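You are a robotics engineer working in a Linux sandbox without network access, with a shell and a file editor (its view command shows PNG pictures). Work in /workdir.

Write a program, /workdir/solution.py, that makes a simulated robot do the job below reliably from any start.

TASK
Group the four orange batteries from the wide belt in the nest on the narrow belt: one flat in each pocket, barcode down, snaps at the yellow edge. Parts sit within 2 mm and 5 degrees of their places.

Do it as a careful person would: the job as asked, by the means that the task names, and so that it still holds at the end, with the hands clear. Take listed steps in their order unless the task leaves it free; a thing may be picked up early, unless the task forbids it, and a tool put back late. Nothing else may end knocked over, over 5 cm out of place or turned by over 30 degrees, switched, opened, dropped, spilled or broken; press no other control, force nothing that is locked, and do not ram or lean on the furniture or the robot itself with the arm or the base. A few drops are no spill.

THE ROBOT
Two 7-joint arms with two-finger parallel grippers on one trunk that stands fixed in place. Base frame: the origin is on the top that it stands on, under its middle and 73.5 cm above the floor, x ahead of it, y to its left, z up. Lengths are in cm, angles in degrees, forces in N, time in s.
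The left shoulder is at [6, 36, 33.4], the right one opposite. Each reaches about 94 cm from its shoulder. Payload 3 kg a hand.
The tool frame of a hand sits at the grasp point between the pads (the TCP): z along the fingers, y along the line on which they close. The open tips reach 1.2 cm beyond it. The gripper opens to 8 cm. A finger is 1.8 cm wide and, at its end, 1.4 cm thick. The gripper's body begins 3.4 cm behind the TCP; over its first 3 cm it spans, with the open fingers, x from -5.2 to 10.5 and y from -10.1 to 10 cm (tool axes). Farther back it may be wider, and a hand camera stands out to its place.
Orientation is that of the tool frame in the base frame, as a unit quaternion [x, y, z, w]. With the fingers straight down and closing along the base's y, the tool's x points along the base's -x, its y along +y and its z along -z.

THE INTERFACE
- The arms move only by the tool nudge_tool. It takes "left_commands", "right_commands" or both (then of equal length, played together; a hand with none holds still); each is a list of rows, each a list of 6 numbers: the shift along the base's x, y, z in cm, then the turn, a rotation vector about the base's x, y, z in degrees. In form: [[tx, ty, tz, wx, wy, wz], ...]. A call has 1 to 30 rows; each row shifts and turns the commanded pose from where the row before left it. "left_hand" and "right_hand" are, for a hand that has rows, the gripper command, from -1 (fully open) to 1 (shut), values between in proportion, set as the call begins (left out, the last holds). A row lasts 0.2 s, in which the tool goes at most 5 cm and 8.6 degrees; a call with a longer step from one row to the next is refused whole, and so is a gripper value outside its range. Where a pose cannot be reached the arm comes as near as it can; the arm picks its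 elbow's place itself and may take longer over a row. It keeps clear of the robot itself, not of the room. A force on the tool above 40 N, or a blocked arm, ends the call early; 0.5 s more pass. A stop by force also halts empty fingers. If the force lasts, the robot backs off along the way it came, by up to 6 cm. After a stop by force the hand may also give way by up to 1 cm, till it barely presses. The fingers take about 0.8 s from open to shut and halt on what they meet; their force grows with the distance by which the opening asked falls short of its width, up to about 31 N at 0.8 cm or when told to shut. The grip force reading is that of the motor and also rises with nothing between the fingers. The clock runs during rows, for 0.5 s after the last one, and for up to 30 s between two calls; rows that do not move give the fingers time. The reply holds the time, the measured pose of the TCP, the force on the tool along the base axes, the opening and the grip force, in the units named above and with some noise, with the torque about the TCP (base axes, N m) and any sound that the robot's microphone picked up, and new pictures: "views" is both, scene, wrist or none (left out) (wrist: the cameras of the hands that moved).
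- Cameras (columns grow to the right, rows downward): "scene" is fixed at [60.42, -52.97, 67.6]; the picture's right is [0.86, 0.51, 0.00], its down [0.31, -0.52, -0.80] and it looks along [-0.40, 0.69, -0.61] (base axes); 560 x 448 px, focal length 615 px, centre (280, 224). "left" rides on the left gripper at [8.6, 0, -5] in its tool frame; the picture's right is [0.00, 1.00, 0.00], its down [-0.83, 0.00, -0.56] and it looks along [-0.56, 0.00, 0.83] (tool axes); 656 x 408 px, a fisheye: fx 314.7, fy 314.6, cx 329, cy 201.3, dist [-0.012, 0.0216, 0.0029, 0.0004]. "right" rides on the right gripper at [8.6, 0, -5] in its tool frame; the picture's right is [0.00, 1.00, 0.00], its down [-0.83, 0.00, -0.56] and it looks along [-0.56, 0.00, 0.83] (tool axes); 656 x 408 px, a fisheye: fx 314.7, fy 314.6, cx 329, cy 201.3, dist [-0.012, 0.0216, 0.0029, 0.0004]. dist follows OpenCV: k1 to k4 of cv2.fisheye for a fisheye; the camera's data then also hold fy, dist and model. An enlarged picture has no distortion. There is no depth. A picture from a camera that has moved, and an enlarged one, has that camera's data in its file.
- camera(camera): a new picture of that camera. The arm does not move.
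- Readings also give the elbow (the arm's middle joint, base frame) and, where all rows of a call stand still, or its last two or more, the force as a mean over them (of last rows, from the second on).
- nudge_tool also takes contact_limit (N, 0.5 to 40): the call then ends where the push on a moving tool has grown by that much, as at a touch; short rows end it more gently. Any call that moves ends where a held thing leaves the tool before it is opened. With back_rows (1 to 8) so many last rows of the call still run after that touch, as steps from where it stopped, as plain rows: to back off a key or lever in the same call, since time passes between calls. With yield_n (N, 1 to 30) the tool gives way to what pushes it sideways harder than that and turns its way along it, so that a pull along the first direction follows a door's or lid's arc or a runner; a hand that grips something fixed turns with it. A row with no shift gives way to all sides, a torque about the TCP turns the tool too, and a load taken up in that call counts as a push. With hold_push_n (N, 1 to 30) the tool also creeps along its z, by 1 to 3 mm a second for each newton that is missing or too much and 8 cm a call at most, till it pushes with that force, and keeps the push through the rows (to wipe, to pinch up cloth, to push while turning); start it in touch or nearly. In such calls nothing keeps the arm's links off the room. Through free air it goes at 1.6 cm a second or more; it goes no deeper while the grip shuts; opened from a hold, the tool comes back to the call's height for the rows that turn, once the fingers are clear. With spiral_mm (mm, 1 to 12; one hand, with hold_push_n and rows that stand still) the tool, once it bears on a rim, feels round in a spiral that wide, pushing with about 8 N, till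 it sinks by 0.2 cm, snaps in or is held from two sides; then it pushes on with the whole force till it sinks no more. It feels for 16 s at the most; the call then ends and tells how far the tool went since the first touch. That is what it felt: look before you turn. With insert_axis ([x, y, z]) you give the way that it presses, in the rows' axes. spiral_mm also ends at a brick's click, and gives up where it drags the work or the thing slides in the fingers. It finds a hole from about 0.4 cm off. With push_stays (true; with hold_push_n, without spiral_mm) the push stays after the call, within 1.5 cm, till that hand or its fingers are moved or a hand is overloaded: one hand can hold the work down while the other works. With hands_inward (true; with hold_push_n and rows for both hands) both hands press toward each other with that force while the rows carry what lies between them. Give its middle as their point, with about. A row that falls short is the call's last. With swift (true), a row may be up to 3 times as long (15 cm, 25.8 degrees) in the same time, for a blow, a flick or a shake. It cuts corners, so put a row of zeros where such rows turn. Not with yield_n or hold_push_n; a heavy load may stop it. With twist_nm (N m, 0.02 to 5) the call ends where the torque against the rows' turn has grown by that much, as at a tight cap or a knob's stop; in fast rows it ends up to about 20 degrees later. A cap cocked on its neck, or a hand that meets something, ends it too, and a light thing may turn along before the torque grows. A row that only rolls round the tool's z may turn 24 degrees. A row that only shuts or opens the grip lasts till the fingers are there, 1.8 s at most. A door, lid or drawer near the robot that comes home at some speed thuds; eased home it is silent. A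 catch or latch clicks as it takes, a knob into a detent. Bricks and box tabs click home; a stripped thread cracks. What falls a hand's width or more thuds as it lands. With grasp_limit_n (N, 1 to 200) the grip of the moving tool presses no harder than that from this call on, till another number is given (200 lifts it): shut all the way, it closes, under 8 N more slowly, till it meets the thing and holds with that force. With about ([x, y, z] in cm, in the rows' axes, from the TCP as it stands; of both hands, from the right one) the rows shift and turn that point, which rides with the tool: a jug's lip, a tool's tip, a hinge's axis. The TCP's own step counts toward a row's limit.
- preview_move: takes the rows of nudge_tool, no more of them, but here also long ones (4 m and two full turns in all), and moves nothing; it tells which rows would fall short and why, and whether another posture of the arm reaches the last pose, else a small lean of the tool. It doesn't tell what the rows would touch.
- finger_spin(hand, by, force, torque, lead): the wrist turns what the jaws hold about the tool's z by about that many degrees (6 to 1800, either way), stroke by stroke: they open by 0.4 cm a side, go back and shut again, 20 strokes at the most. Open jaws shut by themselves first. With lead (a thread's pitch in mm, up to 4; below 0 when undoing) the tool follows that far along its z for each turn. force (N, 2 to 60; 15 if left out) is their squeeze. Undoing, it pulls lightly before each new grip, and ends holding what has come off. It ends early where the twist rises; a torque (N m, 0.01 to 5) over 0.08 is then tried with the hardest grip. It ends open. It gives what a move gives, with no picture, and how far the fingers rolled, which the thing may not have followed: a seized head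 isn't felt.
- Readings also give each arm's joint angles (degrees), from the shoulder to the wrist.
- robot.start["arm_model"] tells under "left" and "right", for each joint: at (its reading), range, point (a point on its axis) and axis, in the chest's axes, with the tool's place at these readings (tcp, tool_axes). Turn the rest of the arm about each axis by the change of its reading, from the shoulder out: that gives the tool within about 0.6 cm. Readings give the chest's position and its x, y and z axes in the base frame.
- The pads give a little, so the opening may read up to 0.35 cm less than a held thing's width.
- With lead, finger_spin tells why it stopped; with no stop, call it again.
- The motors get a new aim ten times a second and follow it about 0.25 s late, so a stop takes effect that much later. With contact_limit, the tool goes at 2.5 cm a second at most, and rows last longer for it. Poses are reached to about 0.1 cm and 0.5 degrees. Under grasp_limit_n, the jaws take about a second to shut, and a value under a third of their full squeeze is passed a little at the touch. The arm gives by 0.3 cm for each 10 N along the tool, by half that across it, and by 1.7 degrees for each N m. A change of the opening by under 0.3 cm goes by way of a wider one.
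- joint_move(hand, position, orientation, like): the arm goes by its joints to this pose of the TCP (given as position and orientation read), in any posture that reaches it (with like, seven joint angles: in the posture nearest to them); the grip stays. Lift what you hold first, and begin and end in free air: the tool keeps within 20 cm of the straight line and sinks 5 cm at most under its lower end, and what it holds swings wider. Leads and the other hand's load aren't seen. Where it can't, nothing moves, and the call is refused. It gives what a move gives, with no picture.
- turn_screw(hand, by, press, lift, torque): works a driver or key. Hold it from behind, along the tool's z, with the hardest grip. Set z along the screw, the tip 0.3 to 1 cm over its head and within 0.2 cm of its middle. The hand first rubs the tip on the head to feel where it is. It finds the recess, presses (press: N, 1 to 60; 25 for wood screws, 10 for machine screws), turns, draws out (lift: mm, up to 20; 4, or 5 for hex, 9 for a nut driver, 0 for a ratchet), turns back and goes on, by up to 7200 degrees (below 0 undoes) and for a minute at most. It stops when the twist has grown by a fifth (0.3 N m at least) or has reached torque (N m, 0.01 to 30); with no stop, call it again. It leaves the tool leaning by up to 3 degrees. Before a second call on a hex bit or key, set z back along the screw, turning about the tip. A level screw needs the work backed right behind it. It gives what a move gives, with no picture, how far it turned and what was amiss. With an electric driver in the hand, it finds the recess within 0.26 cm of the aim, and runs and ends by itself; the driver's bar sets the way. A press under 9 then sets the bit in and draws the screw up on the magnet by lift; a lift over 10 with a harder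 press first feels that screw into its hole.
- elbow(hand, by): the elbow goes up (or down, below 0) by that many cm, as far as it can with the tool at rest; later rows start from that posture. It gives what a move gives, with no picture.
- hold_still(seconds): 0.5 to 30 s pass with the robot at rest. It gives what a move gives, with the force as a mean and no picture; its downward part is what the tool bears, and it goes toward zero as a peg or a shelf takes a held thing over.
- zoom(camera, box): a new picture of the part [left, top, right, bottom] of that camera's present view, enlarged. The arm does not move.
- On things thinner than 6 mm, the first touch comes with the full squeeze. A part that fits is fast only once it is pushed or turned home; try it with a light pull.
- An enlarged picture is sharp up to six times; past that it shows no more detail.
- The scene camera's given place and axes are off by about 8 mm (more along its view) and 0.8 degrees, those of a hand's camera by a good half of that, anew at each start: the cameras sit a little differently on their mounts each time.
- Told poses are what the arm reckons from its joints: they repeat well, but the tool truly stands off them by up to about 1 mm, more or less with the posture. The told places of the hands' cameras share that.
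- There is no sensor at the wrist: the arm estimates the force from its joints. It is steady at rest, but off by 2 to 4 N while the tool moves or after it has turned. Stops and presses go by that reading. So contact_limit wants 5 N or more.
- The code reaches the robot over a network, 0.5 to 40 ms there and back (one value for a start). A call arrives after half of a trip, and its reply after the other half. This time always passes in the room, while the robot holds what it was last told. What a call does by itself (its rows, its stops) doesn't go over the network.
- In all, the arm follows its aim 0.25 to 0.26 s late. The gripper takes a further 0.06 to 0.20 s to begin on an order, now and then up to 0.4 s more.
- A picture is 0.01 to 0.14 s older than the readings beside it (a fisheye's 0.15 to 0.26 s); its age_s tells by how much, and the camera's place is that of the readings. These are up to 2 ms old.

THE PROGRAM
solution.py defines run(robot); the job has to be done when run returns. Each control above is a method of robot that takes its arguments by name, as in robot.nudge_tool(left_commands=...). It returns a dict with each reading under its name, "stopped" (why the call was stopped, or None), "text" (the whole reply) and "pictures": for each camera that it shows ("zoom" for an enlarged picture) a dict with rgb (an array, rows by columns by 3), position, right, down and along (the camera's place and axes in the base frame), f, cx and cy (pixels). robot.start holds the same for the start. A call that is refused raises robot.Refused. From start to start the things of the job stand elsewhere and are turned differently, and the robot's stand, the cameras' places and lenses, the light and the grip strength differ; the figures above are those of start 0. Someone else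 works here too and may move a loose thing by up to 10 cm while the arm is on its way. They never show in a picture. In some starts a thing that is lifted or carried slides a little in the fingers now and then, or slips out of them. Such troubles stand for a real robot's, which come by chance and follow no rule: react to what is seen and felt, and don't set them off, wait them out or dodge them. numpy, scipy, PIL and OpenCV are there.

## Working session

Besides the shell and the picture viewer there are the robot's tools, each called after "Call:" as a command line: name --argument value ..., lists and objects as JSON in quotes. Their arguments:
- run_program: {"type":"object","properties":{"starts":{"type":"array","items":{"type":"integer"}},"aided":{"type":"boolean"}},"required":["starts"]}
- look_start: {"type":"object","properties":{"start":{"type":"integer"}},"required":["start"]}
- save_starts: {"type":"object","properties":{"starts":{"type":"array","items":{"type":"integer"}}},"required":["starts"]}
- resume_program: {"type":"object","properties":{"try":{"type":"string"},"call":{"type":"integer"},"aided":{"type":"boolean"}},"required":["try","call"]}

Start 0 reads:
clock: 0.0
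left_position: [47.81, 29.21, 28.54]
left_orientation: [0.002, 1.0, 0.001, -0.002]
left_contact_force: [0.0, 0.0, 0.0]
left_wrist_torque: [0.0, 0.0, 0.0]
left_width: 8.01
left_finger_force: 0.1
left_joint angles: [5.8, -18.1, 3.4, 145.4, 1.2, 52.8, 8.1]
left_elbow: [4.0, 35.69, 65.99]
right_position: [64.39, -10.23, 29.98]
right_orientation: [0.0, 1.0, 0.0, 0.0]
right_contact_force: [0.0, 0.0, 0.0]
right_wrist_torque: [0.0, 0.0, 0.0]
right_width: 8.01
right_finger_force: 0.2
right_joint angles: [20.3, 17.1, 4.0, 100.5, -1.3, 62.4, 24.7]
right_elbow: [21.91, -29.51, 61.21]
chest position: [-0.0, -0.01, 33.41]
chest axes: [[1.0, 0.0, 0.0], [0.0, 1.0, 0.0], [0.0, 0.0, 1.0]]
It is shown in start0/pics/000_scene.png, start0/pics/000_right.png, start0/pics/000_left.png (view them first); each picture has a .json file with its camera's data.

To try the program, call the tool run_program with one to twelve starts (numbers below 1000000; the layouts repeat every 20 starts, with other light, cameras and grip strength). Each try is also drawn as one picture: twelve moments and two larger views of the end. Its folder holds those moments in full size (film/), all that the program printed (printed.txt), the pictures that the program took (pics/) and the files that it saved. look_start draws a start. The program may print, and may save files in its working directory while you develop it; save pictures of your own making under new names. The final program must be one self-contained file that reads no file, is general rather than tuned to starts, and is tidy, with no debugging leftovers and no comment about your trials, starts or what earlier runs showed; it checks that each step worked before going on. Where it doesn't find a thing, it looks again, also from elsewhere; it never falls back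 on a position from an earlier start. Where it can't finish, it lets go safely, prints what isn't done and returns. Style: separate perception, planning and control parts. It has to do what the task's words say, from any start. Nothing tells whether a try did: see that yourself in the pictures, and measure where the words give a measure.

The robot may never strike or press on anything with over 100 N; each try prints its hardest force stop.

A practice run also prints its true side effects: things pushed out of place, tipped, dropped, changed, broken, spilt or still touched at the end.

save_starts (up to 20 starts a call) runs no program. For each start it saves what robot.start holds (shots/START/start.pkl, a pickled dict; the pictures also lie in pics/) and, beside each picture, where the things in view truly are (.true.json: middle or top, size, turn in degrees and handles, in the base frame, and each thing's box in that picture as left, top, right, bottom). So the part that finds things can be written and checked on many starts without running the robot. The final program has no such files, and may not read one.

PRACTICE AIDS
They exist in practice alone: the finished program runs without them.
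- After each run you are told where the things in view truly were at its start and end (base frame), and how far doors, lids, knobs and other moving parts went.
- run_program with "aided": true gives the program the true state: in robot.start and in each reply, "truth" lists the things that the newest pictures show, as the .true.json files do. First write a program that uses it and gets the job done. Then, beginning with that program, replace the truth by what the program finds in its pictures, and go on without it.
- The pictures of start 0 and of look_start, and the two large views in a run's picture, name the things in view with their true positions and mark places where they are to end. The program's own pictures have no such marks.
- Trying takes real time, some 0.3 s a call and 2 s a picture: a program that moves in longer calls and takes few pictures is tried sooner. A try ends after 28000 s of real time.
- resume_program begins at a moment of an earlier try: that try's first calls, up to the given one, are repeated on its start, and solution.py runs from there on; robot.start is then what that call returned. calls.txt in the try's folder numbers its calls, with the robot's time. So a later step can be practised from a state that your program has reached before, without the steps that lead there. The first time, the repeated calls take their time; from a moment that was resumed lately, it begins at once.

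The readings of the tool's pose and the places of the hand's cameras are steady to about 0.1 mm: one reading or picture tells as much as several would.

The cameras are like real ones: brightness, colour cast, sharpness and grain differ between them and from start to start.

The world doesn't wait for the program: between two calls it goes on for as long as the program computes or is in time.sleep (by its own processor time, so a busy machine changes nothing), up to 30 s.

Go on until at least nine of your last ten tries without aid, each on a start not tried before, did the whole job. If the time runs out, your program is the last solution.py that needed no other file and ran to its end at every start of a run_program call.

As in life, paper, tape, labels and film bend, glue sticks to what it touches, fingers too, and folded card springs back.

```bash
cd /workdir; ls -laR . | head -50; cat start0/pics/*.json; nproc; python3 -c "import cv2,scipy,numpy;print(cv2.__version__,scipy.__version__,numpy.__version__)"
```

```text
.:
total 16
drwxr-xr-x  4 agent agent 4096 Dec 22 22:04 .
drwxr-xr-x 22 root  root  4096 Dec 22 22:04 ..
drwxr-xr-x  2 agent agent 4096 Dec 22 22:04 pics
drwxr-xr-x  3 agent agent 4096 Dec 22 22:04 start0

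./pics:
total 8
drwxr-xr-x 2 agent agent 4096 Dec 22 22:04 .
drwxr-xr-x 4 agent agent 4096 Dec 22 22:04 ..

./start0:
total 12
drwxr-xr-x 3 agent agent 4096 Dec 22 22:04 .
drwxr-xr-x 4 agent agent 4096 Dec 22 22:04 ..
drwxr-xr-x 2 agent agent 4096 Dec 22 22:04 pics

./start0/pics:
total 1028
drwxr-xr-x 2 agent agent   4096 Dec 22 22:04 .
drwxr-xr-x 3 agent agent   4096 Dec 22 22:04 ..
-rw-r--r-- 1 agent agent    264 Jan  1  1970 000_left.json
-rw-r--r-- 1 agent agent 362590 Jan  1  1970 000_left.png
-rw-r--r-- 1 agent agent    270 Jan  1  1970 000_right.json
-rw-r--r-- 1 agent agent 304281 Jan  1  1970 000_right.png
-rw-r--r-- 1 agent agent    194 Jan  1  1970 000_scene.json
-rw-r--r-- 1 agent agent 359682 Jan  1  1970 000_scene.png
{"position": [39.15, 29.28, 33.67], "right": [0.0032, 1.0, 0.0022], "down": [0.8293, -0.0038, 0.5587], "along": [0.5588, 0.0, -0.8293], "f": 314.7, "cx": 329.0, "cy": 201.3, "fy": 314.6, "dist": [-0.012, 0.0216, 0.0029, 0.0004], "model": "fisheye", "age_s": 0.199}{"position": [55.78, -10.18, 35.06], "right": [-0.0001, 1.0, -0.0002], "down": [0.8276, 0.0003, 0.5613], "along": [0.5613, -0.0001, -0.8276], "f": 314.7, "cx": 329.0, "cy": 201.3, "fy": 314.6, "dist": [-0.012, 0.0216, 0.0029, 0.0004], "model": "fisheye", "age_s": 0.243}{"position": [60.42, -52.97, 67.6], "right": [0.8609, 0.5087, 0.0], "down": [0.3081, -0.5214, -0.7957], "along": [-0.4048, 0.6851, -0.6056], "f": 615.4, "cx": 280.0, "cy": 224.0, "age_s": 0.071}2
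4.12.0 1.16.1 2.3.5
```

View /workdir/start0/pics/000_scene.png

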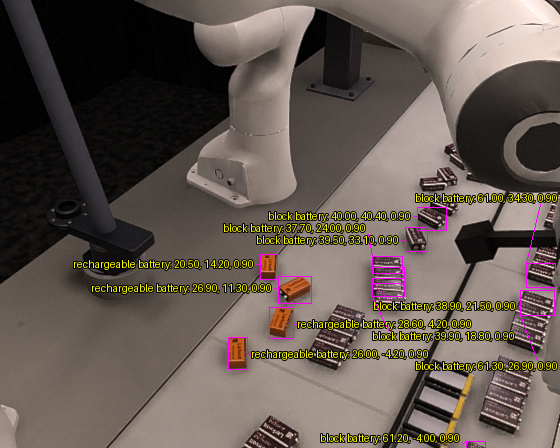

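View /workdir/start0/pics/000_right.png

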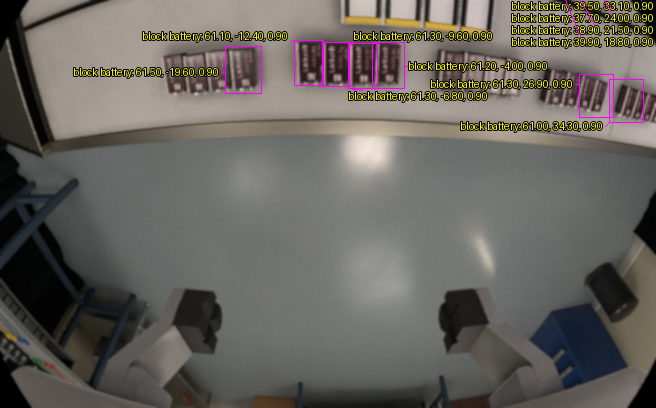

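View /workdir/start0/pics/000_left.png

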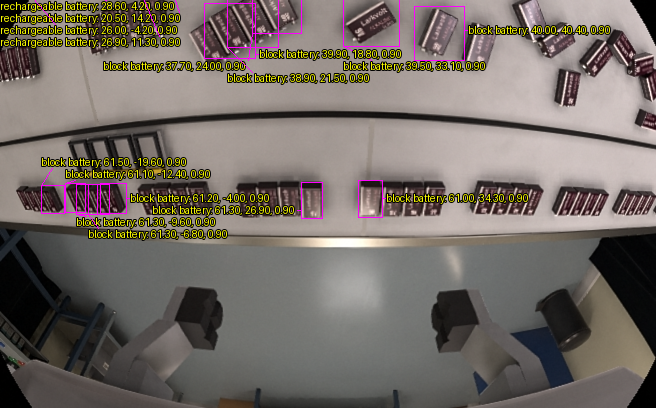

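Call:
save_starts --starts '[0,1,2,3,4,5,6,7,8,9,10,11,12,13,14,15,16,17,18,19]'

```text
shots/0: start.pkl, pics/000_scene.true.json, pics/000_right.true.json, pics/000_left.true.json
shots/1: start.pkl, pics/000_scene.true.json, pics/000_right.true.json, pics/000_left.true.json
shots/2: start.pkl, pics/000_scene.true.json, pics/000_right.true.json, pics/000_left.true.json
shots/3: start.pkl, pics/000_scene.true.json, pics/000_right.true.json, pics/000_left.true.json
shots/4: start.pkl, pics/000_scene.true.json, pics/000_right.true.json, pics/000_left.true.json
shots/5: start.pkl, pics/000_scene.true.json, pics/000_right.true.json, pics/000_left.true.json
shots/6: start.pkl, pics/000_scene.true.json, pics/000_right.true.json, pics/000_left.true.json
shots/7: start.pkl, pics/000_scene.true.json, pics/000_right.true.json, pics/000_left.true.json
shots/8: start.pkl, pics/000_scene.true.json, pics/000_right.true.json, pics/000_left.true.json
shots/9: start.pkl, pics/000_scene.true.json, pics/000_right.true.json, pics/000_left.true.json
shots/10: start.pkl, pics/000_scene.true.json, pics/000_right.true.json, pics/000_left.true.json
shots/11: start.pkl, pics/000_scene.true.json, pics/000_right.true.json, pics/000_left.true.json
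shots/12: start.pkl, pics/000_scene.true.json, pics/000_right.true.json, pics/000_left.true.json
shots/13: start.pkl, pics/000_scene.true.json, pics/000_right.true.json, pics/000_left.true.json
shots/14: start.pkl, pics/000_scene.true.json, pics/000_right.true.json, pics/000_left.true.json
shots/15: start.pkl, pics/000_scene.true.json, pics/000_right.true.json, pics/000_left.true.json
shots/16: start.pkl, pics/000_scene.true.json, pics/000_right.true.json, pics/000_left.true.json
shots/17: start.pkl, pics/000_scene.true.json, pics/000_right.true.json, pics/000_left.true.json
shots/18: start.pkl, pics/000_scene.true.json, pics/000_right.true.json, pics/000_left.true.json
shots/19: start.pkl, pics/000_scene.true.json, pics/000_right.true.json, pics/000_left.true.json
```

Call:
look_start --start 1

```text
clock: 0.0
left_position: [57.43, 30.13, 24.27]
left_orientation: [0.0, 1.0, 0.0, 0.001]
left_contact_force: [0.0, 0.0, 0.0]
left_wrist_torque: [0.0, 0.0, 0.0]
left_width: 8.01
left_finger_force: 0.0
left_joint angles: [3.8, 1.4, 2.7, 131.0, -0.1, 47.5, 6.6]
left_elbow: [14.99, 34.99, 64.8]
right_position: [53.68, -12.65, 32.63]
right_orientation: [-0.001, 1.0, 0.0, 0.0]
right_contact_force: [0.0, 0.0, 0.0]
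right_wrist_torque: [0.0, 0.0, 0.0]
right_width: 8.01
right_finger_force: 0.1
right_joint angles: [20.4, -2.5, 5.6, 122.4, 0.3, 60.1, 25.8]
right_elbow: [12.09, -32.91, 65.3]
chest position: [-0.0, -0.0, 33.37]
chest axes: [[1.0, 0.0004, 0.0], [-0.0004, 1.0, 0.0], [0.0, 0.0, 1.0]]
pictures: runs/002_start1/pics/000_scene.png, runs/002_start1/pics/000_right.png, runs/002_start1/pics/000_left.png
```

```bash
cd /workdir; ls -R shots/0; cat shots/0/pics/000_scene.true.json; echo; python3 -c "
import pickle
d=pickle.load(open('shots/0/start.pkl','rb'))
for k,v in d.items():
    if k=='pictures':
        for c,p in v.items(): print(c,{a:(b if a!='rgb' else b.shape) for a,b in p.items()})
    else: print(k,repr(v))
"
```

```text
shots/0:
pics
start.pkl

shots/0/pics:
000_left.json
000_left.png
000_left.true.json
000_right.json
000_right.png
000_right.true.json
000_scene.json
000_scene.png
000_scene.true.json
{"time_s": 0.0, "things": [{"name": "rechargeable battery", "centre": [28.6, 4.2, 0.9], "size": [2.6, 4.8, 1.7], "yaw": -166.0, "tilt": 0, "foot_top_z": [0.0, 1.7], "box": [269, 307, 293, 338]}, {"name": "rechargeable battery", "centre": [20.5, 14.2, 0.9], "size": [2.6, 4.8, 1.7], "yaw": -152.0, "tilt": 0, "foot_top_z": [0.0, 1.7], "box": [260, 254, 277, 279]}, {"name": "rechargeable battery", "centre": [26.0, -4.2, 0.9], "size": [2.6, 4.8, 1.7], "yaw": -147.0, "tilt": 0, "foot_top_z": [0.0, 1.7], "box": [228, 337, 247, 369]}, {"name": "rechargeable battery", "centre": [26.9, 11.3, 0.9], "size": [2.6, 4.8, 1.7], "yaw": -24.0, "tilt": 0, "foot_top_z": [0.0, 1.7], "box": [278, 276, 311, 303]}, {"name": "block battery", "centre": [39.5, 33.1, 0.9], "size": [2.6, 4.8, 1.7], "yaw": 35.0, "tilt": 0, "foot_top_z": [0.0, 1.7], "box": [405, 227, 427, 251]}, {"name": "block battery",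 "centre": [61.3, -9.6, 0.9], "size": [2.6, 4.8, 1.7], "yaw": 90.0, "tilt": 0, "foot_top_z": [0.0, 1.7]}, {"name": "block battery", "centre": [61.1, -12.4, 0.9], "size": [2.6, 4.8, 1.7], "yaw": 90.0, "tilt": 0, "foot_top_z": [0.0, 1.7]}, {"name": "block battery", "centre": [61.3, -6.8, 0.9], "size": [2.6, 4.8, 1.7], "yaw": 91.0, "tilt": 0, "foot_top_z": [0.0, 1.7]}, {"name": "block battery", "centre": [61.2, -4.0, 0.9], "size": [2.6, 4.8, 1.7], "yaw": 90.0, "tilt": 0, "foot_top_z": [0.0, 1.7], "box": [466, 441, 485, 448]}, {"name": "block battery", "centre": [37.7, 24.0, 0.9], "size": [2.6, 4.8, 1.7], "yaw": 114.0, "tilt": 0, "foot_top_z": [0.0, 1.7], "box": [372, 256, 402, 273]}, {"name": "block battery", "centre": [38.9, 21.5, 0.9], "size": [2.6, 4.8, 1.7], "yaw": 115.0, "tilt": 0, "foot_top_z": [0.0, 1.7], "box": [373, 267, 404, 283]}, {"name": "block battery", "centre": [39.9, 18.8, 0.9], "size": [2.6, 4.8, 1.7], "yaw": 113.0, "tilt": 0, "foot_top_z": [0.0, 1.7], "box": [372, 278, 404, 296]}, {"name": "block battery", "centre": [61.5, -19.6, 0.9], "size": [2.6, 4.8, 1.7], "yaw": 90.0, "tilt": 0, "foot_top_z": [0.0, 1.7]}, {"name": "block battery", "centre": [61.3, 26.9, 0.9], "size": [2.6, 4.8, 1.7], "yaw": 90.0, "tilt": 0, "foot_top_z": [0.0, 1.7], "box": [520, 290, 554, 315]}, {"name": "block battery", "centre": [40.0, 40.4, 0.9], "size": [2.6, 4.8, 1.7], "yaw": 72.0, "tilt": 0, "foot_top_z": [0.0, 1.7], "box": [417, 207, 446, 230]}, {"name": "block battery", "centre": [61.0, 34.3, 0.9], "size": [2.6, 4.8, 1.7], "yaw": 91.0, "tilt": 0, "foot_top_z": [0.0, 1.7], "box": [526, 263, 555, 287]}]}
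stopped None
text 'clock: 0.0\nleft_position: [47.81, 29.21, 28.54]\nleft_orientation: [0.002, 1.0, 0.001, -0.002]\nleft_contact_force: [0.0, 0.0, 0.0]\nleft_wrist_torque: [0.0, 0.0, 0.0]\nleft_width: 8.01\nleft_finger_force: 0.1\nleft_joint angles: [5.8, -18.1, 3.4, 145.4, 1.2, 52.8, 8.1]\nleft_elbow: [4.0, 35.69, 65.99]\nright_position: [64.39, -10.23, 29.98]\nright_orientation: [0.0, 1.0, 0.0, 0.0]\nright_contact_force: [0.0, 0.0, 0.0]\nright_wrist_torque: [0.0, 0.0, 0.0]\nright_width: 8.01\nright_finger_force: 0.2\nright_joint angles: [20.3, 17.1, 4.0, 100.5, -1.3, 62.4, 24.7]\nright_elbow: [21.91, -29.51, 61.21]\nchest position: [-0.0, -0.01, 33.41]\nchest axes: [[1.0, 0.0, 0.0], [0.0, 1.0, 0.0], [0.0, 0.0, 1.0]]'
clock 0.0
left_position [47.81, 29.21, 28.54]
left_orientation [0.002, 1.0, 0.001, -0.002]
left_contact_force [0.0, 0.0, 0.0]
left_wrist_torque [0.0, 0.0, 0.0]
left_width 8.01
left_finger_force 0.1
left_joint angles [5.8, -18.1, 3.4, 145.4, 1.2, 52.8, 8.1]
left_elbow [4.0, 35.69, 65.99]
right_position [64.39, -10.23, 29.98]
right_orientation [0.0, 1.0, 0.0, 0.0]
right_contact_force [0.0, 0.0, 0.0]
right_wrist_torque [0.0, 0.0, 0.0]
right_width 8.01
right_finger_force 0.2
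right_joint angles [20.3, 17.1, 4.0, 100.5, -1.3, 62.4, 24.7]
right_elbow [21.91, -29.51, 61.21]
chest position [-0.0, -0.01, 33.41]
chest axes [[1.0, 0.0, 0.0], [0.0, 1.0, 0.0], [0.0, 0.0, 1.0]]
scene {'position': array([ 60.42, -52.97,  67.6 ]), 'right': array([0.8609, 0.5087, 0.    ]), 'down': array([ 0.3081, -0.5214, -0.7957]), 'along': array([-0.4048,  0.6851, -0.6056]), 'f': 615.4, 'cx': 280.0, 'cy': 224.0, 'age_s': 0.071, 'rgb': (448, 560, 3)}
right {'position': array([ 55.78, -10.18,  35.06]), 'right': array([-1.e-04,  1.e+00, -2.e-04]), 'down': array([8.276e-01, 3.000e-04, 5.613e-01]), 'along': array([ 5.613e-01, -1.000e-04, -8.276e-01]), 'f': 314.7, 'cx': 329.0, 'cy': 201.3, 'fy': 314.6, 'dist': array([-0.012 ,  0.0216,  0.0029,  0.0004]), 'model': 'fisheye', 'age_s': 0.243, 'rgb': (408, 656, 3)}
left {'position': array([39.15, 29.28, 33.67]), 'right': array([0.0032, 1.    , 0.0022]), 'down': array([ 0.8293, -0.0038,  0.5587]), 'along': array([ 0.5588,  0.    , -0.8293]), 'f': 314.7, 'cx': 329.0, 'cy': 201.3, 'fy': 314.6, 'dist': array([-0.012 ,  0.0216,  0.0029,  0.0004]), 'model': 'fisheye', 'age_s': 0.199, 'rgb': (408, 656, 3)}
arm_model {'left': {'at': [5.81, -18.06, 3.39, 145.38, 1.21, 52.83, 8.11], 'range': [[-164.0, 164.0], [-99.0, 99.0], [-164.0, 164.0], [6.0, 174.0], [-164.0, 164.0], [-33.0, 179.0], [-209.0, 119.0]], 'point': [[6.0, 36.0, 0.0], [6.0, 36.0, 0.0], [-3.75, 36.99, 30.05], [3.99, 35.71, 32.6], [39.13, 30.44, 15.87], [39.13, 30.44, 15.87], [47.81, 29.19, 5.14]], 'axis': [[0.0, 0.0, -1.0], [0.1012, 0.9949, 0.0], [0.3084, -0.0314, -0.9507], [0.157, 0.9874, 0.0184], [-0.7869, 0.1138, 0.6065], [0.1444, 0.9895, 0.0016], [0.0026, -0.002, 1.0]], 'slides': [False, False, False, False, False, False, False], 'tcp': [47.79, 29.21, -4.86], 'tool_axes':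 [[-1.0, 0.0033, 0.0026], [0.0033, 1.0, 0.002], [-0.0026, 0.002, -1.0]]}, 'right': {'at': [20.29, 17.13, 3.96, 100.54, -1.34, 62.36, 24.69], 'range': [[-164.0, 164.0], [-99.0, 99.0], [-164.0, 164.0], [6.0, 174.0], [-164.0, 164.0], [-33.0, 179.0], [-209.0, 119.0]], 'point': [[6.0, -36.0, 0.0], [6.0, -36.0, 0.0], [14.73, -32.77, 30.2], [21.91, -29.51, 27.78], [56.38, -13.88, 17.28], [56.38, -13.88, 17.28], [64.38, -10.21, 6.58]], 'axis': [[0.0, 0.0, 1.0], [-0.3467, 0.938, 0.0], [0.2763, 0.1021, 0.9556], [-0.4078, 0.9129, 0.0203], [0.8051, 0.37, -0.4637], [-0.4178, 0.9086, -0.0004], [0.0004, -0.0003, -1.0]], 'slides': [False, False, False, False, False, False, False], 'tcp': [64.38, -10.21, -3.42], 'tool_axes': [[-1.0, 0.0, -0.0004], [0.0, 1.0, -0.0003], [0.0004, -0.0003, -1.0]]}}
```

```bash
cd /workdir; python3 -c "
import cv2,numpy as np
for g in range(2):
  ims=[cv2.imread(f'shots/{i}/pics/000_scene.png') for i in range(g*10,g*10+10)]
  ims+= [ims[0]*0]*2
  cv2.imwrite(f'pics/scenes{g}.png',np.vstack([np.hstack(ims[r*3:r*3+3]) for r in range(4)]))
"
```

```text
(no output)
```

View /workdir/pics/scenes0.png

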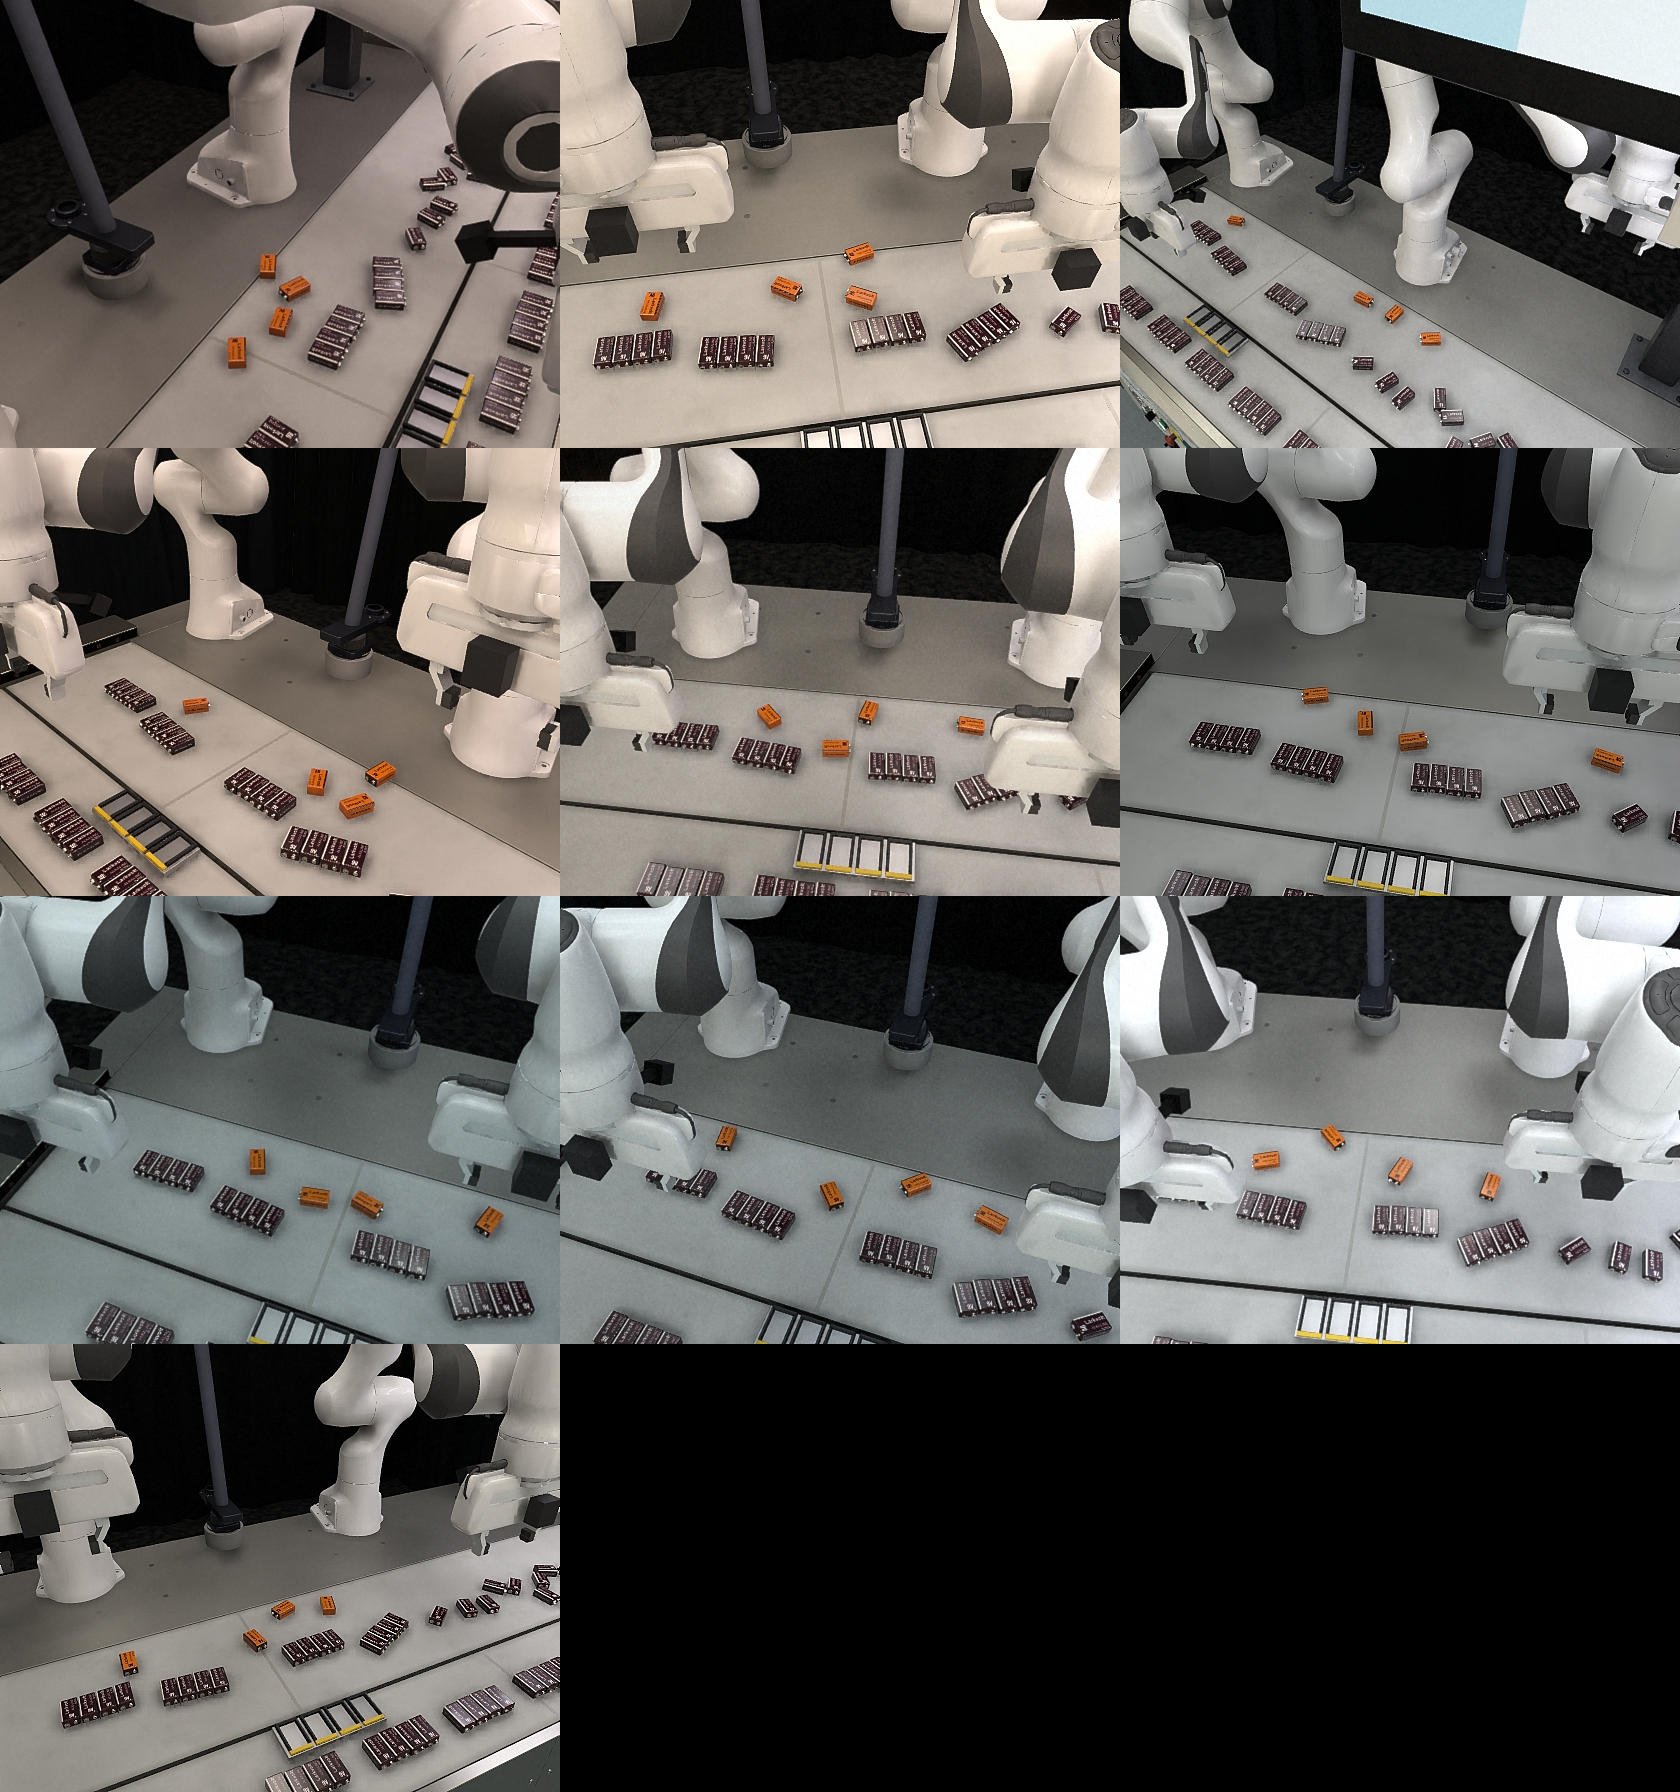

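View /workdir/pics/scenes1.png

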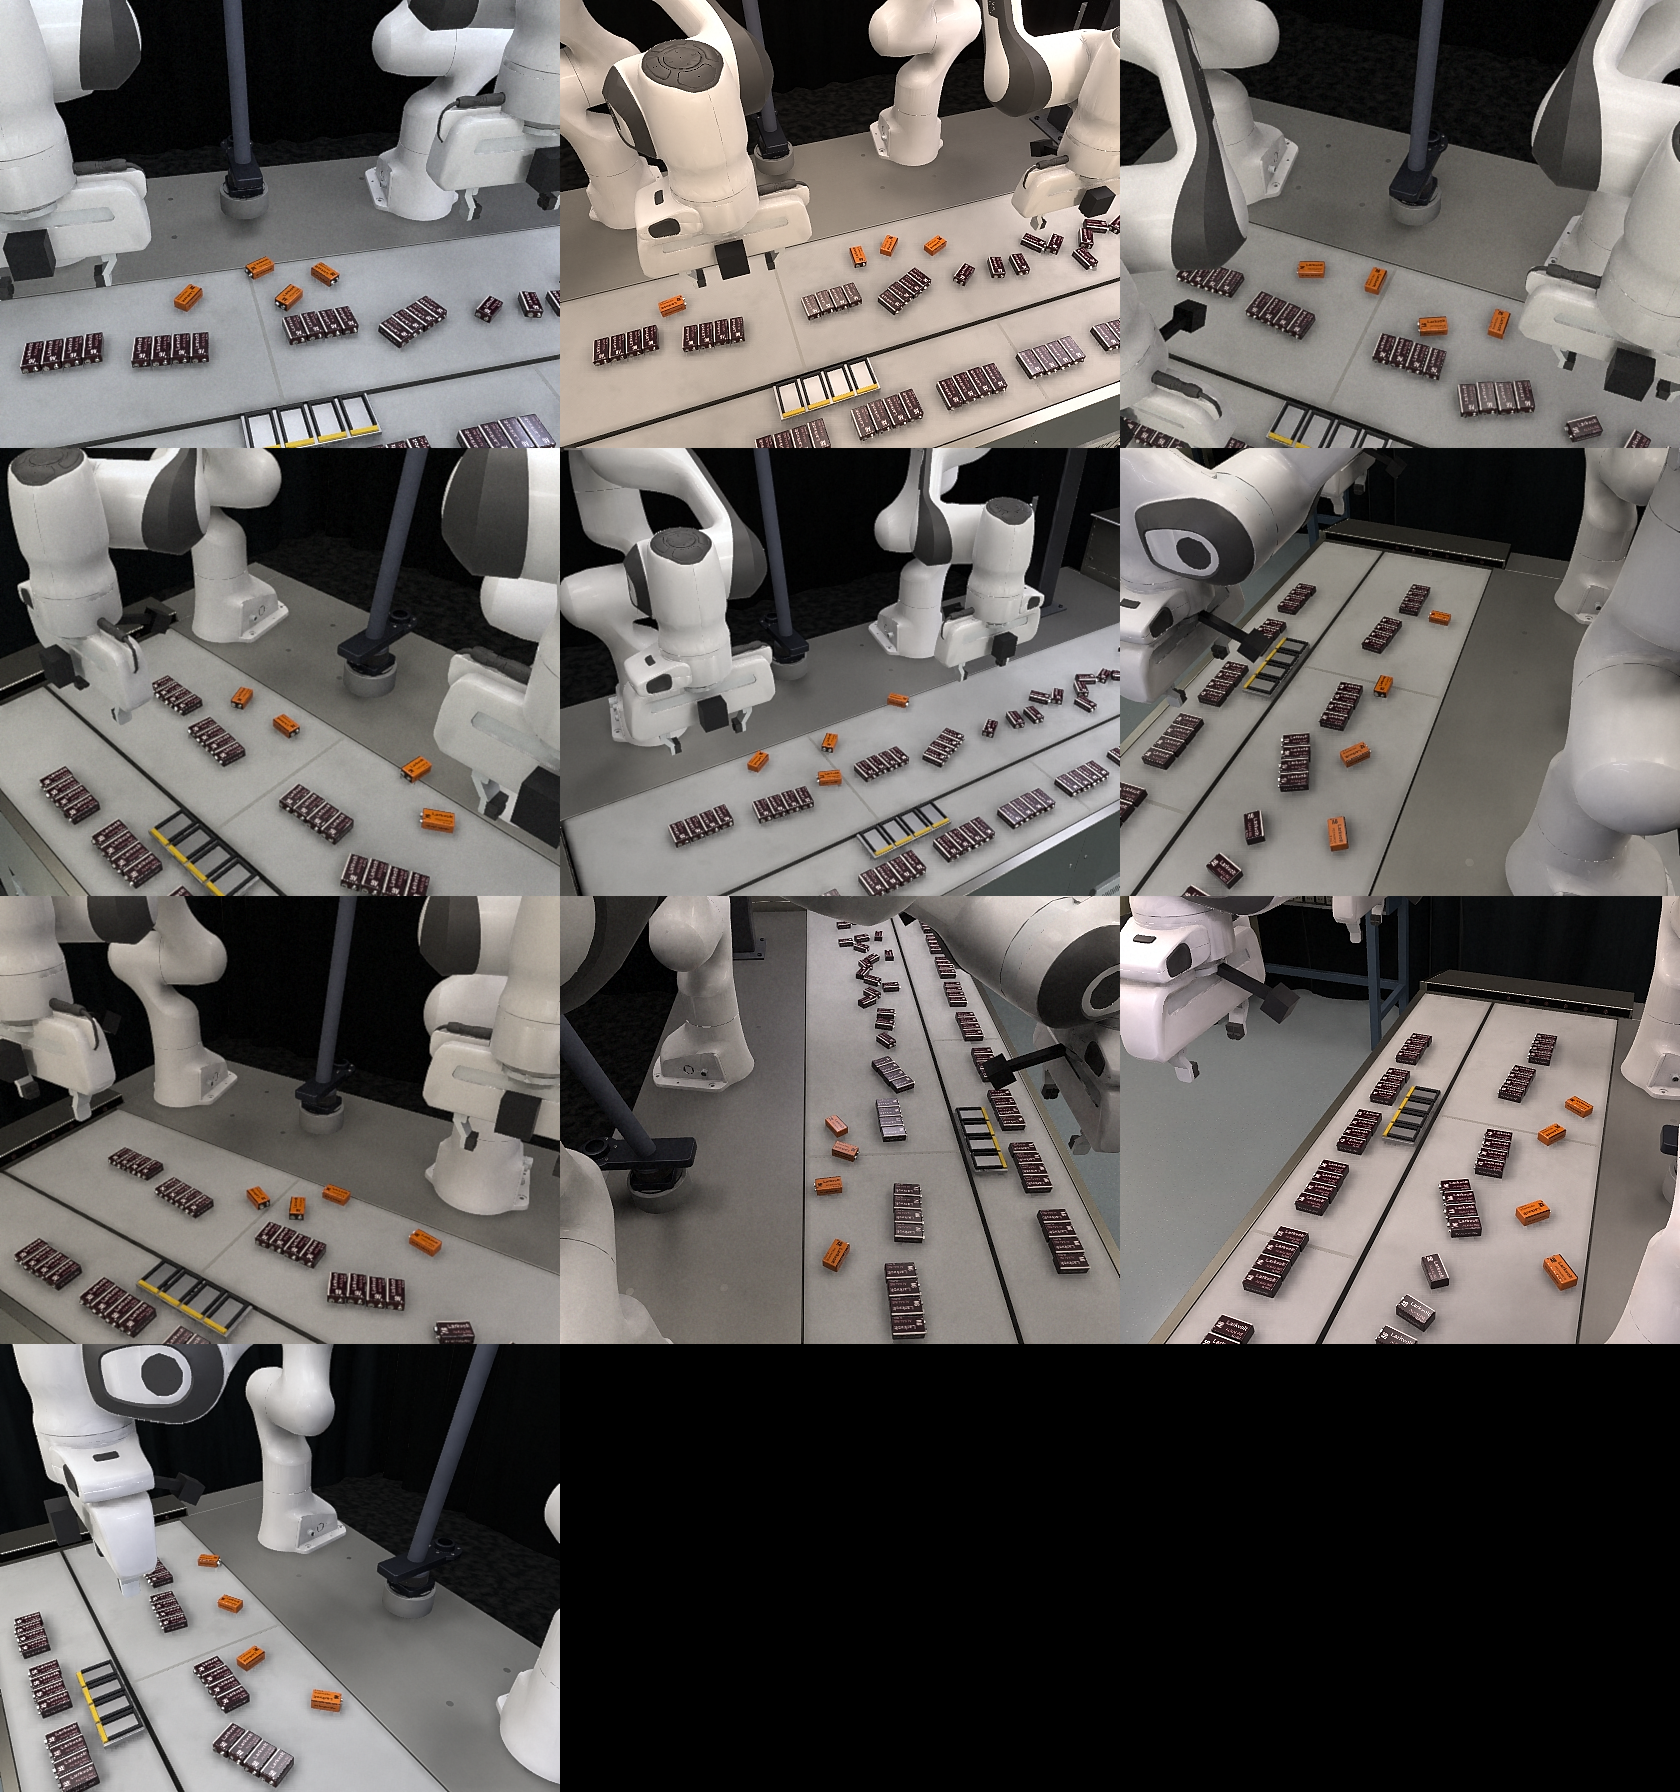

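```bash
cd /workdir; python3 -c "
import json,pickle
names=set()
for i in range(20):
    d=pickle.load(open(f'shots/{i}/start.pkl','rb'))
    print(i,d['left_position'],d['right_position'],d['chest position'],d['chest axes'][0],d['pictures']['scene']['position'],d['pictures']['left']['f'],d['pictures']['right']['f'])
    seen=set()
    for c in ['scene','left','right']:
        j=json.load(open(f'shots/{i}/pics/000_{c}.true.json'))
        for k in j:
            names.add('KEY '+k)
        for t in j['things']:
            names.add(t['name'])
            if t['name']!='block battery':
                t.pop('box',0)
                s=json.dumps(t)
                if s not in seen: print('   ',t['name'][:8],t['centre'],t['yaw'],t['tilt'],t['foot_top_z'],[k for k in t if k not in('name','centre','yaw','tilt','foot_top_z','size')]); seen.add(s)
print(names)
"
```

```text
0 [47.81, 29.21, 28.54] [64.39, -10.23, 29.98] [-0.0, -0.01, 33.41] [1.0, 0.0, 0.0] [ 60.42 -52.97  67.6 ] 314.7 314.7
    recharge [28.6, 4.2, 0.9] -166.0 0 [0.0, 1.7] []
    recharge [20.5, 14.2, 0.9] -152.0 0 [0.0, 1.7] []
    recharge [26.0, -4.2, 0.9] -147.0 0 [0.0, 1.7] []
    recharge [26.9, 11.3, 0.9] -24.0 0 [0.0, 1.7] []
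1 [57.43, 30.13, 24.27] [53.68, -12.65, 32.63] [-0.0, -0.0, 33.37] [1.0, 0.0004, 0.0] [92.05  2.15 73.8 ] 314.7 314.7
    recharge [36.8, 1.1, 0.9] 146.0 0 [0.0, 1.7] []
    recharge [36.8, -20.4, 0.9] -101.0 0 [0.0, 1.7] []
    recharge [31.1, 13.8, 0.9] 15.0 0 [0.0, 1.7] []
    recharge [40.2, 12.7, 0.9] -30.0 0 [0.0, 1.7] []
2 [6.84, 77.99, 34.91] [53.38, 1.95, 24.81] [-0.02, -0.01, 33.39] [1.0, 0.0004, 0.0] [80.48 82.62 90.13] 314.7 314.7
    recharge [25.2, -19.2, 0.9] -157.0 0 [0.0, 1.7] []
    recharge [25.2, 31.5, 0.9] -174.0 0 [0.0, 1.7] []
    recharge [24.9, 51.6, 0.9] 38.0 0 [0.0, 1.7] []
    recharge [24.4, 40.4, 0.9] 88.0 0 [0.0, 1.7] []
    grouping [53.8, 9.5, 0.9] 90.0 0 [0.0, 1.8] []
3 [46.01, 48.94, 32.11] [65.73, 1.1, 24.9] [0.0, -0.01, 33.41] [1.0, 0.0004, 0.0] [91.45 64.41 60.26] 314.7 314.7
    recharge [33.1, -10.3, 0.9] -120.0 0 [0.0, 1.7] []
    recharge [34.0, 28.0, 0.9] -111.0 0 [0.0, 1.7] []
    recharge [33.9, 20.2, 0.9] -58.0 0 [0.0, 1.7] []
    recharge [25.7, 26.1, 0.9] 84.0 0 [0.0, 1.7] []
    grouping [58.8, 9.5, 0.9] 90.0 0 [0.0, 1.8] []
4 [61.21, 21.41, 27.96] [56.59, -29.79, 25.64] [0.01, -0.02, 33.41] [1.0, 0.0, 0.0] [94.87  2.42 73.61] 314.7 314.7
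    recharge [28.3, -18.9, 0.9] -47.0 0 [0.0, 1.7] []
    recharge [26.1, 17.6, 0.9] -5.0 0 [0.0, 1.7] []
    recharge [34.3, -5.6, 0.9] -173.0 0 [0.0, 1.7] []
    recharge [25.3, -0.9, 0.9] 77.0 0 [0.0, 1.7] []
5 [56.12, 10.72, 28.62] [53.19, -40.8, 29.09] [0.02, 0.01, 33.4] [1.0, 0.0004, 0.0] [101.53  -3.12  71.95] 314.7 314.7
    recharge [31.9, -30.4, 0.9] 18.0 0 [0.0, 1.7] []
    recharge [37.0, -19.7, 0.9] -77.0 0 [0.0, 1.7] []
    recharge [39.9, -10.7, 0.9] -161.0 0 [0.0, 1.7] []
    recharge [38.7, 21.4, 0.9] 163.0 0 [0.0, 1.7] []
6 [52.16, 21.58, 28.03] [63.71, -28.21, 25.71] [-0.0, 0.0, 33.4] [1.0, 0.0, 0.0] [95.03 11.13 75.76] 314.7 314.7
    recharge [39.7, 5.3, 0.9] 163.0 0 [0.0, 1.7] []
    recharge [37.4, -14.5, 0.9] -67.0 0 [0.0, 1.7] []
    recharge [41.2, -3.2, 0.9] 10.0 0 [0.0, 1.7] []
    recharge [36.2, 23.4, 0.9] 69.0 0 [0.0, 1.7] []
7 [58.3, 33.32, 24.62] [62.3, -18.46, 26.79] [0.01, -0.02, 33.41] [1.0, 0.0, 0.0] [94.28 17.36 78.07] 314.7 314.7
    recharge [40.3, -2.3, 0.9] 130.0 0 [0.0, 1.7] []
    recharge [34.4, -24.3, 0.9] 100.0 0 [0.0, 1.7] []
    recharge [36.3, 22.7, 0.9] -16.0 0 [0.0, 1.7] []
    recharge [33.6, 9.9, 0.9] 44.0 0 [0.0, 1.7] []
8 [49.83, 31.86, 25.86] [57.42, -16.79, 26.01] [-0.01, 0.01, 33.4] [1.0, 0.0, 0.0] [81.34 12.6  81.22] 314.7 314.7
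    recharge [38.1, -15.5, 0.9] 16.0 0 [0.0, 1.7] []
    recharge [37.9, 8.7, 0.9] 65.0 0 [0.0, 1.7] []
    recharge [32.1, -4.2, 0.9] 134.0 0 [0.0, 1.7] []
    recharge [39.4, 24.6, 0.9] 73.0 0 [0.0, 1.7] []
9 [64.51, 21.52, 27.51] [54.16, -37.4, 34.34] [-0.0, -0.0, 33.39] [1.0, 0.0004, 0.0] [106.03 -34.14  61.21] 314.7 314.7
    recharge [37.2, -31.2, 0.9] 88.0 0 [0.0, 1.7] []
    recharge [34.4, 0.4, 0.9] 18.0 0 [0.0, 1.7] []
    recharge [41.0, -8.4, 0.9] 101.0 0 [0.0, 1.7] []
    recharge [36.7, 9.7, 0.9] -110.0 0 [0.0, 1.7] []
10 [51.63, 21.14, 30.33] [49.16, -26.73, 25.97] [-0.02, -0.0, 33.4] [1.0, 0.0, 0.0] [ 93.88 -14.07  60.93] 314.7 314.7
    recharge [26.5, -13.7, 0.9] -131.0 0 [0.0, 1.7] []
    recharge [30.1, 2.2, 0.9] 40.0 0 [0.0, 1.7] []
    recharge [25.7, 9.9, 0.9] 120.0 0 [0.0, 1.7] []
    recharge [21.6, -1.0, 0.9] 24.0 0 [0.0, 1.7] []
11 [59.31, 35.94, 24.39] [58.4, -15.33, 29.73] [-0.0, 0.0, 33.41] [1.0, 0.0, 0.0] [ 99.69 -14.2   76.8 ] 314.7 314.7
    recharge [38.4, -28.8, 0.9] -171.0 0 [0.0, 1.7] []
    recharge [38.2, 9.3, 0.9] 86.0 0 [0.0, 1.7] []
    recharge [40.3, 26.4, 0.9] -158.0 0 [0.0, 1.7] []
    recharge [37.1, 16.9, 0.9] -132.0 0 [0.0, 1.7] []
12 [44.61, 36.31, 32.46] [62.63, -6.49, 25.4] [0.0, 0.01, 33.4] [1.0, 0.0, 0.0] [80.14 28.14 85.37] 314.7 314.7
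    recharge [21.9, -11.7, 0.9] 20.0 0 [0.0, 1.7] []
    recharge [20.0, 0.0, 0.9] -89.0 0 [0.0, 1.7] []
    recharge [25.6, 12.2, 0.9] 25.0 0 [0.0, 1.7] []
    recharge [21.1, 22.3, 0.9] -91.0 0 [0.0, 1.7] []
    grouping [48.8, 4.5, 0.9] 90.0 0 [0.0, 1.8] []
13 [44.28, 49.26, 34.93] [53.4, -1.21, 25.49] [0.01, -0.01, 33.4] [1.0, 0.0004, 0.0] [79.16 57.1  71.21] 314.7 314.7
    recharge [21.5, -12.8, 0.9] 113.0 0 [0.0, 1.7] []
    recharge [14.3, 20.8, 0.9] 83.0 0 [0.0, 1.7] []
    recharge [21.2, -1.3, 0.9] 175.0 0 [0.0, 1.7] []
    recharge [20.6, 29.1, 0.9] 32.0 0 [0.0, 1.7] []
    grouping [48.8, 9.5, 0.9] 90.0 0 [0.0, 1.8] []
14 [54.8, 11.42, 28.86] [52.8, -37.88, 32.17] [-0.01, -0.0, 33.39] [1.0, 0.0004, 0.0] [118.26 -55.02  85.98] 314.7 314.7
    recharge [40.4, -11.0, 0.9] -22.0 0 [0.0, 1.7] []
    recharge [28.8, -21.1, 0.9] -146.0 0 [0.0, 1.7] []
    recharge [25.8, 16.4, 0.9] 127.0 0 [0.0, 1.7] []
    recharge [31.1, -5.5, 0.9] 46.0 0 [0.0, 1.7] []
15 [55.64, 37.56, 25.17] [54.91, -11.05, 29.06] [-0.01, 0.02, 33.41] [1.0, 0.0, 0.0] [17.25 76.59 68.74] 314.7 314.7
    recharge [37.2, -17.1, 0.9] 87.0 0 [0.0, 1.7] []
    recharge [41.6, 8.5, 0.9] -179.0 0 [0.0, 1.7] []
    recharge [37.4, 40.1, 0.9] 29.0 0 [0.0, 1.7] []
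    recharge [40.4, 25.5, 0.9] -41.0 0 [0.0, 1.7] []
16 [39.39, 45.09, 30.61] [60.33, -2.41, 32.88] [-0.0, 0.01, 33.39] [1.0, 0.0004, 0.0] [92.87 51.96 62.74] 314.7 314.7
    recharge [21.9, 15.6, 0.9] 0.0 0 [0.0, 1.7] []
    recharge [29.1, 11.9, 0.9] 118.0 0 [0.0, 1.7] []
    recharge [30.4, 4.5, 0.9] 153.0 0 [0.0, 1.7] []
    recharge [25.0, 33.5, 0.9] -12.0 0 [0.0, 1.7] []
17 [53.64, 30.24, 29.42] [57.11, -15.12, 29.93] [-0.02, 0.0, 33.41] [1.0, 0.0, 0.0] [ 28.74 -55.76  68.21] 314.7 314.7
    recharge [30.1, -14.7, 0.9] 150.0 0 [0.0, 1.7] []
    recharge [31.2, 14.3, 0.9] -150.0 0 [0.0, 1.7] []
    recharge [29.1, -0.9, 0.9] -84.0 0 [0.0, 1.7] []
    recharge [32.7, 7.2, 0.9] 64.0 0 [0.0, 1.7] []
18 [59.21, 32.82, 33.88] [62.17, -19.02, 30.31] [0.02, 0.0, 33.4] [1.0, 0.0, 0.0] [21.06 79.85 66.92] 314.7 314.7
    recharge [20.1, -17.8, 0.9] 56.0 0 [0.0, 1.7] []
    recharge [23.5, -7.7, 0.9] -35.0 0 [0.0, 1.7] []
    recharge [23.5, 12.7, 0.9] -47.0 0 [0.0, 1.7] []
    recharge [18.4, 22.7, 0.9] 40.0 0 [0.0, 1.7] []
19 [55.63, 6.26, 31.64] [47.47, -37.31, 28.97] [-0.0, 0.02, 33.4] [1.0, 0.0004, 0.0] [64.42 54.28 61.  ] 314.7 314.7
    recharge [27.6, -34.7, 0.9] -132.0 0 [0.0, 1.7] []
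    recharge [31.0, -17.9, 0.9] 29.0 0 [0.0, 1.7] []
    recharge [35.0, -1.9, 0.9] -75.0 0 [0.0, 1.7] []
    recharge [29.6, 12.9, 0.9] -133.0 0 [0.0, 1.7] []
    grouping [58.8, -5.5, 0.9] 90.0 0 [0.0, 1.8] []
{'grouping nest', 'KEY time_s', 'KEY things', 'rechargeable battery', 'block battery'}
```

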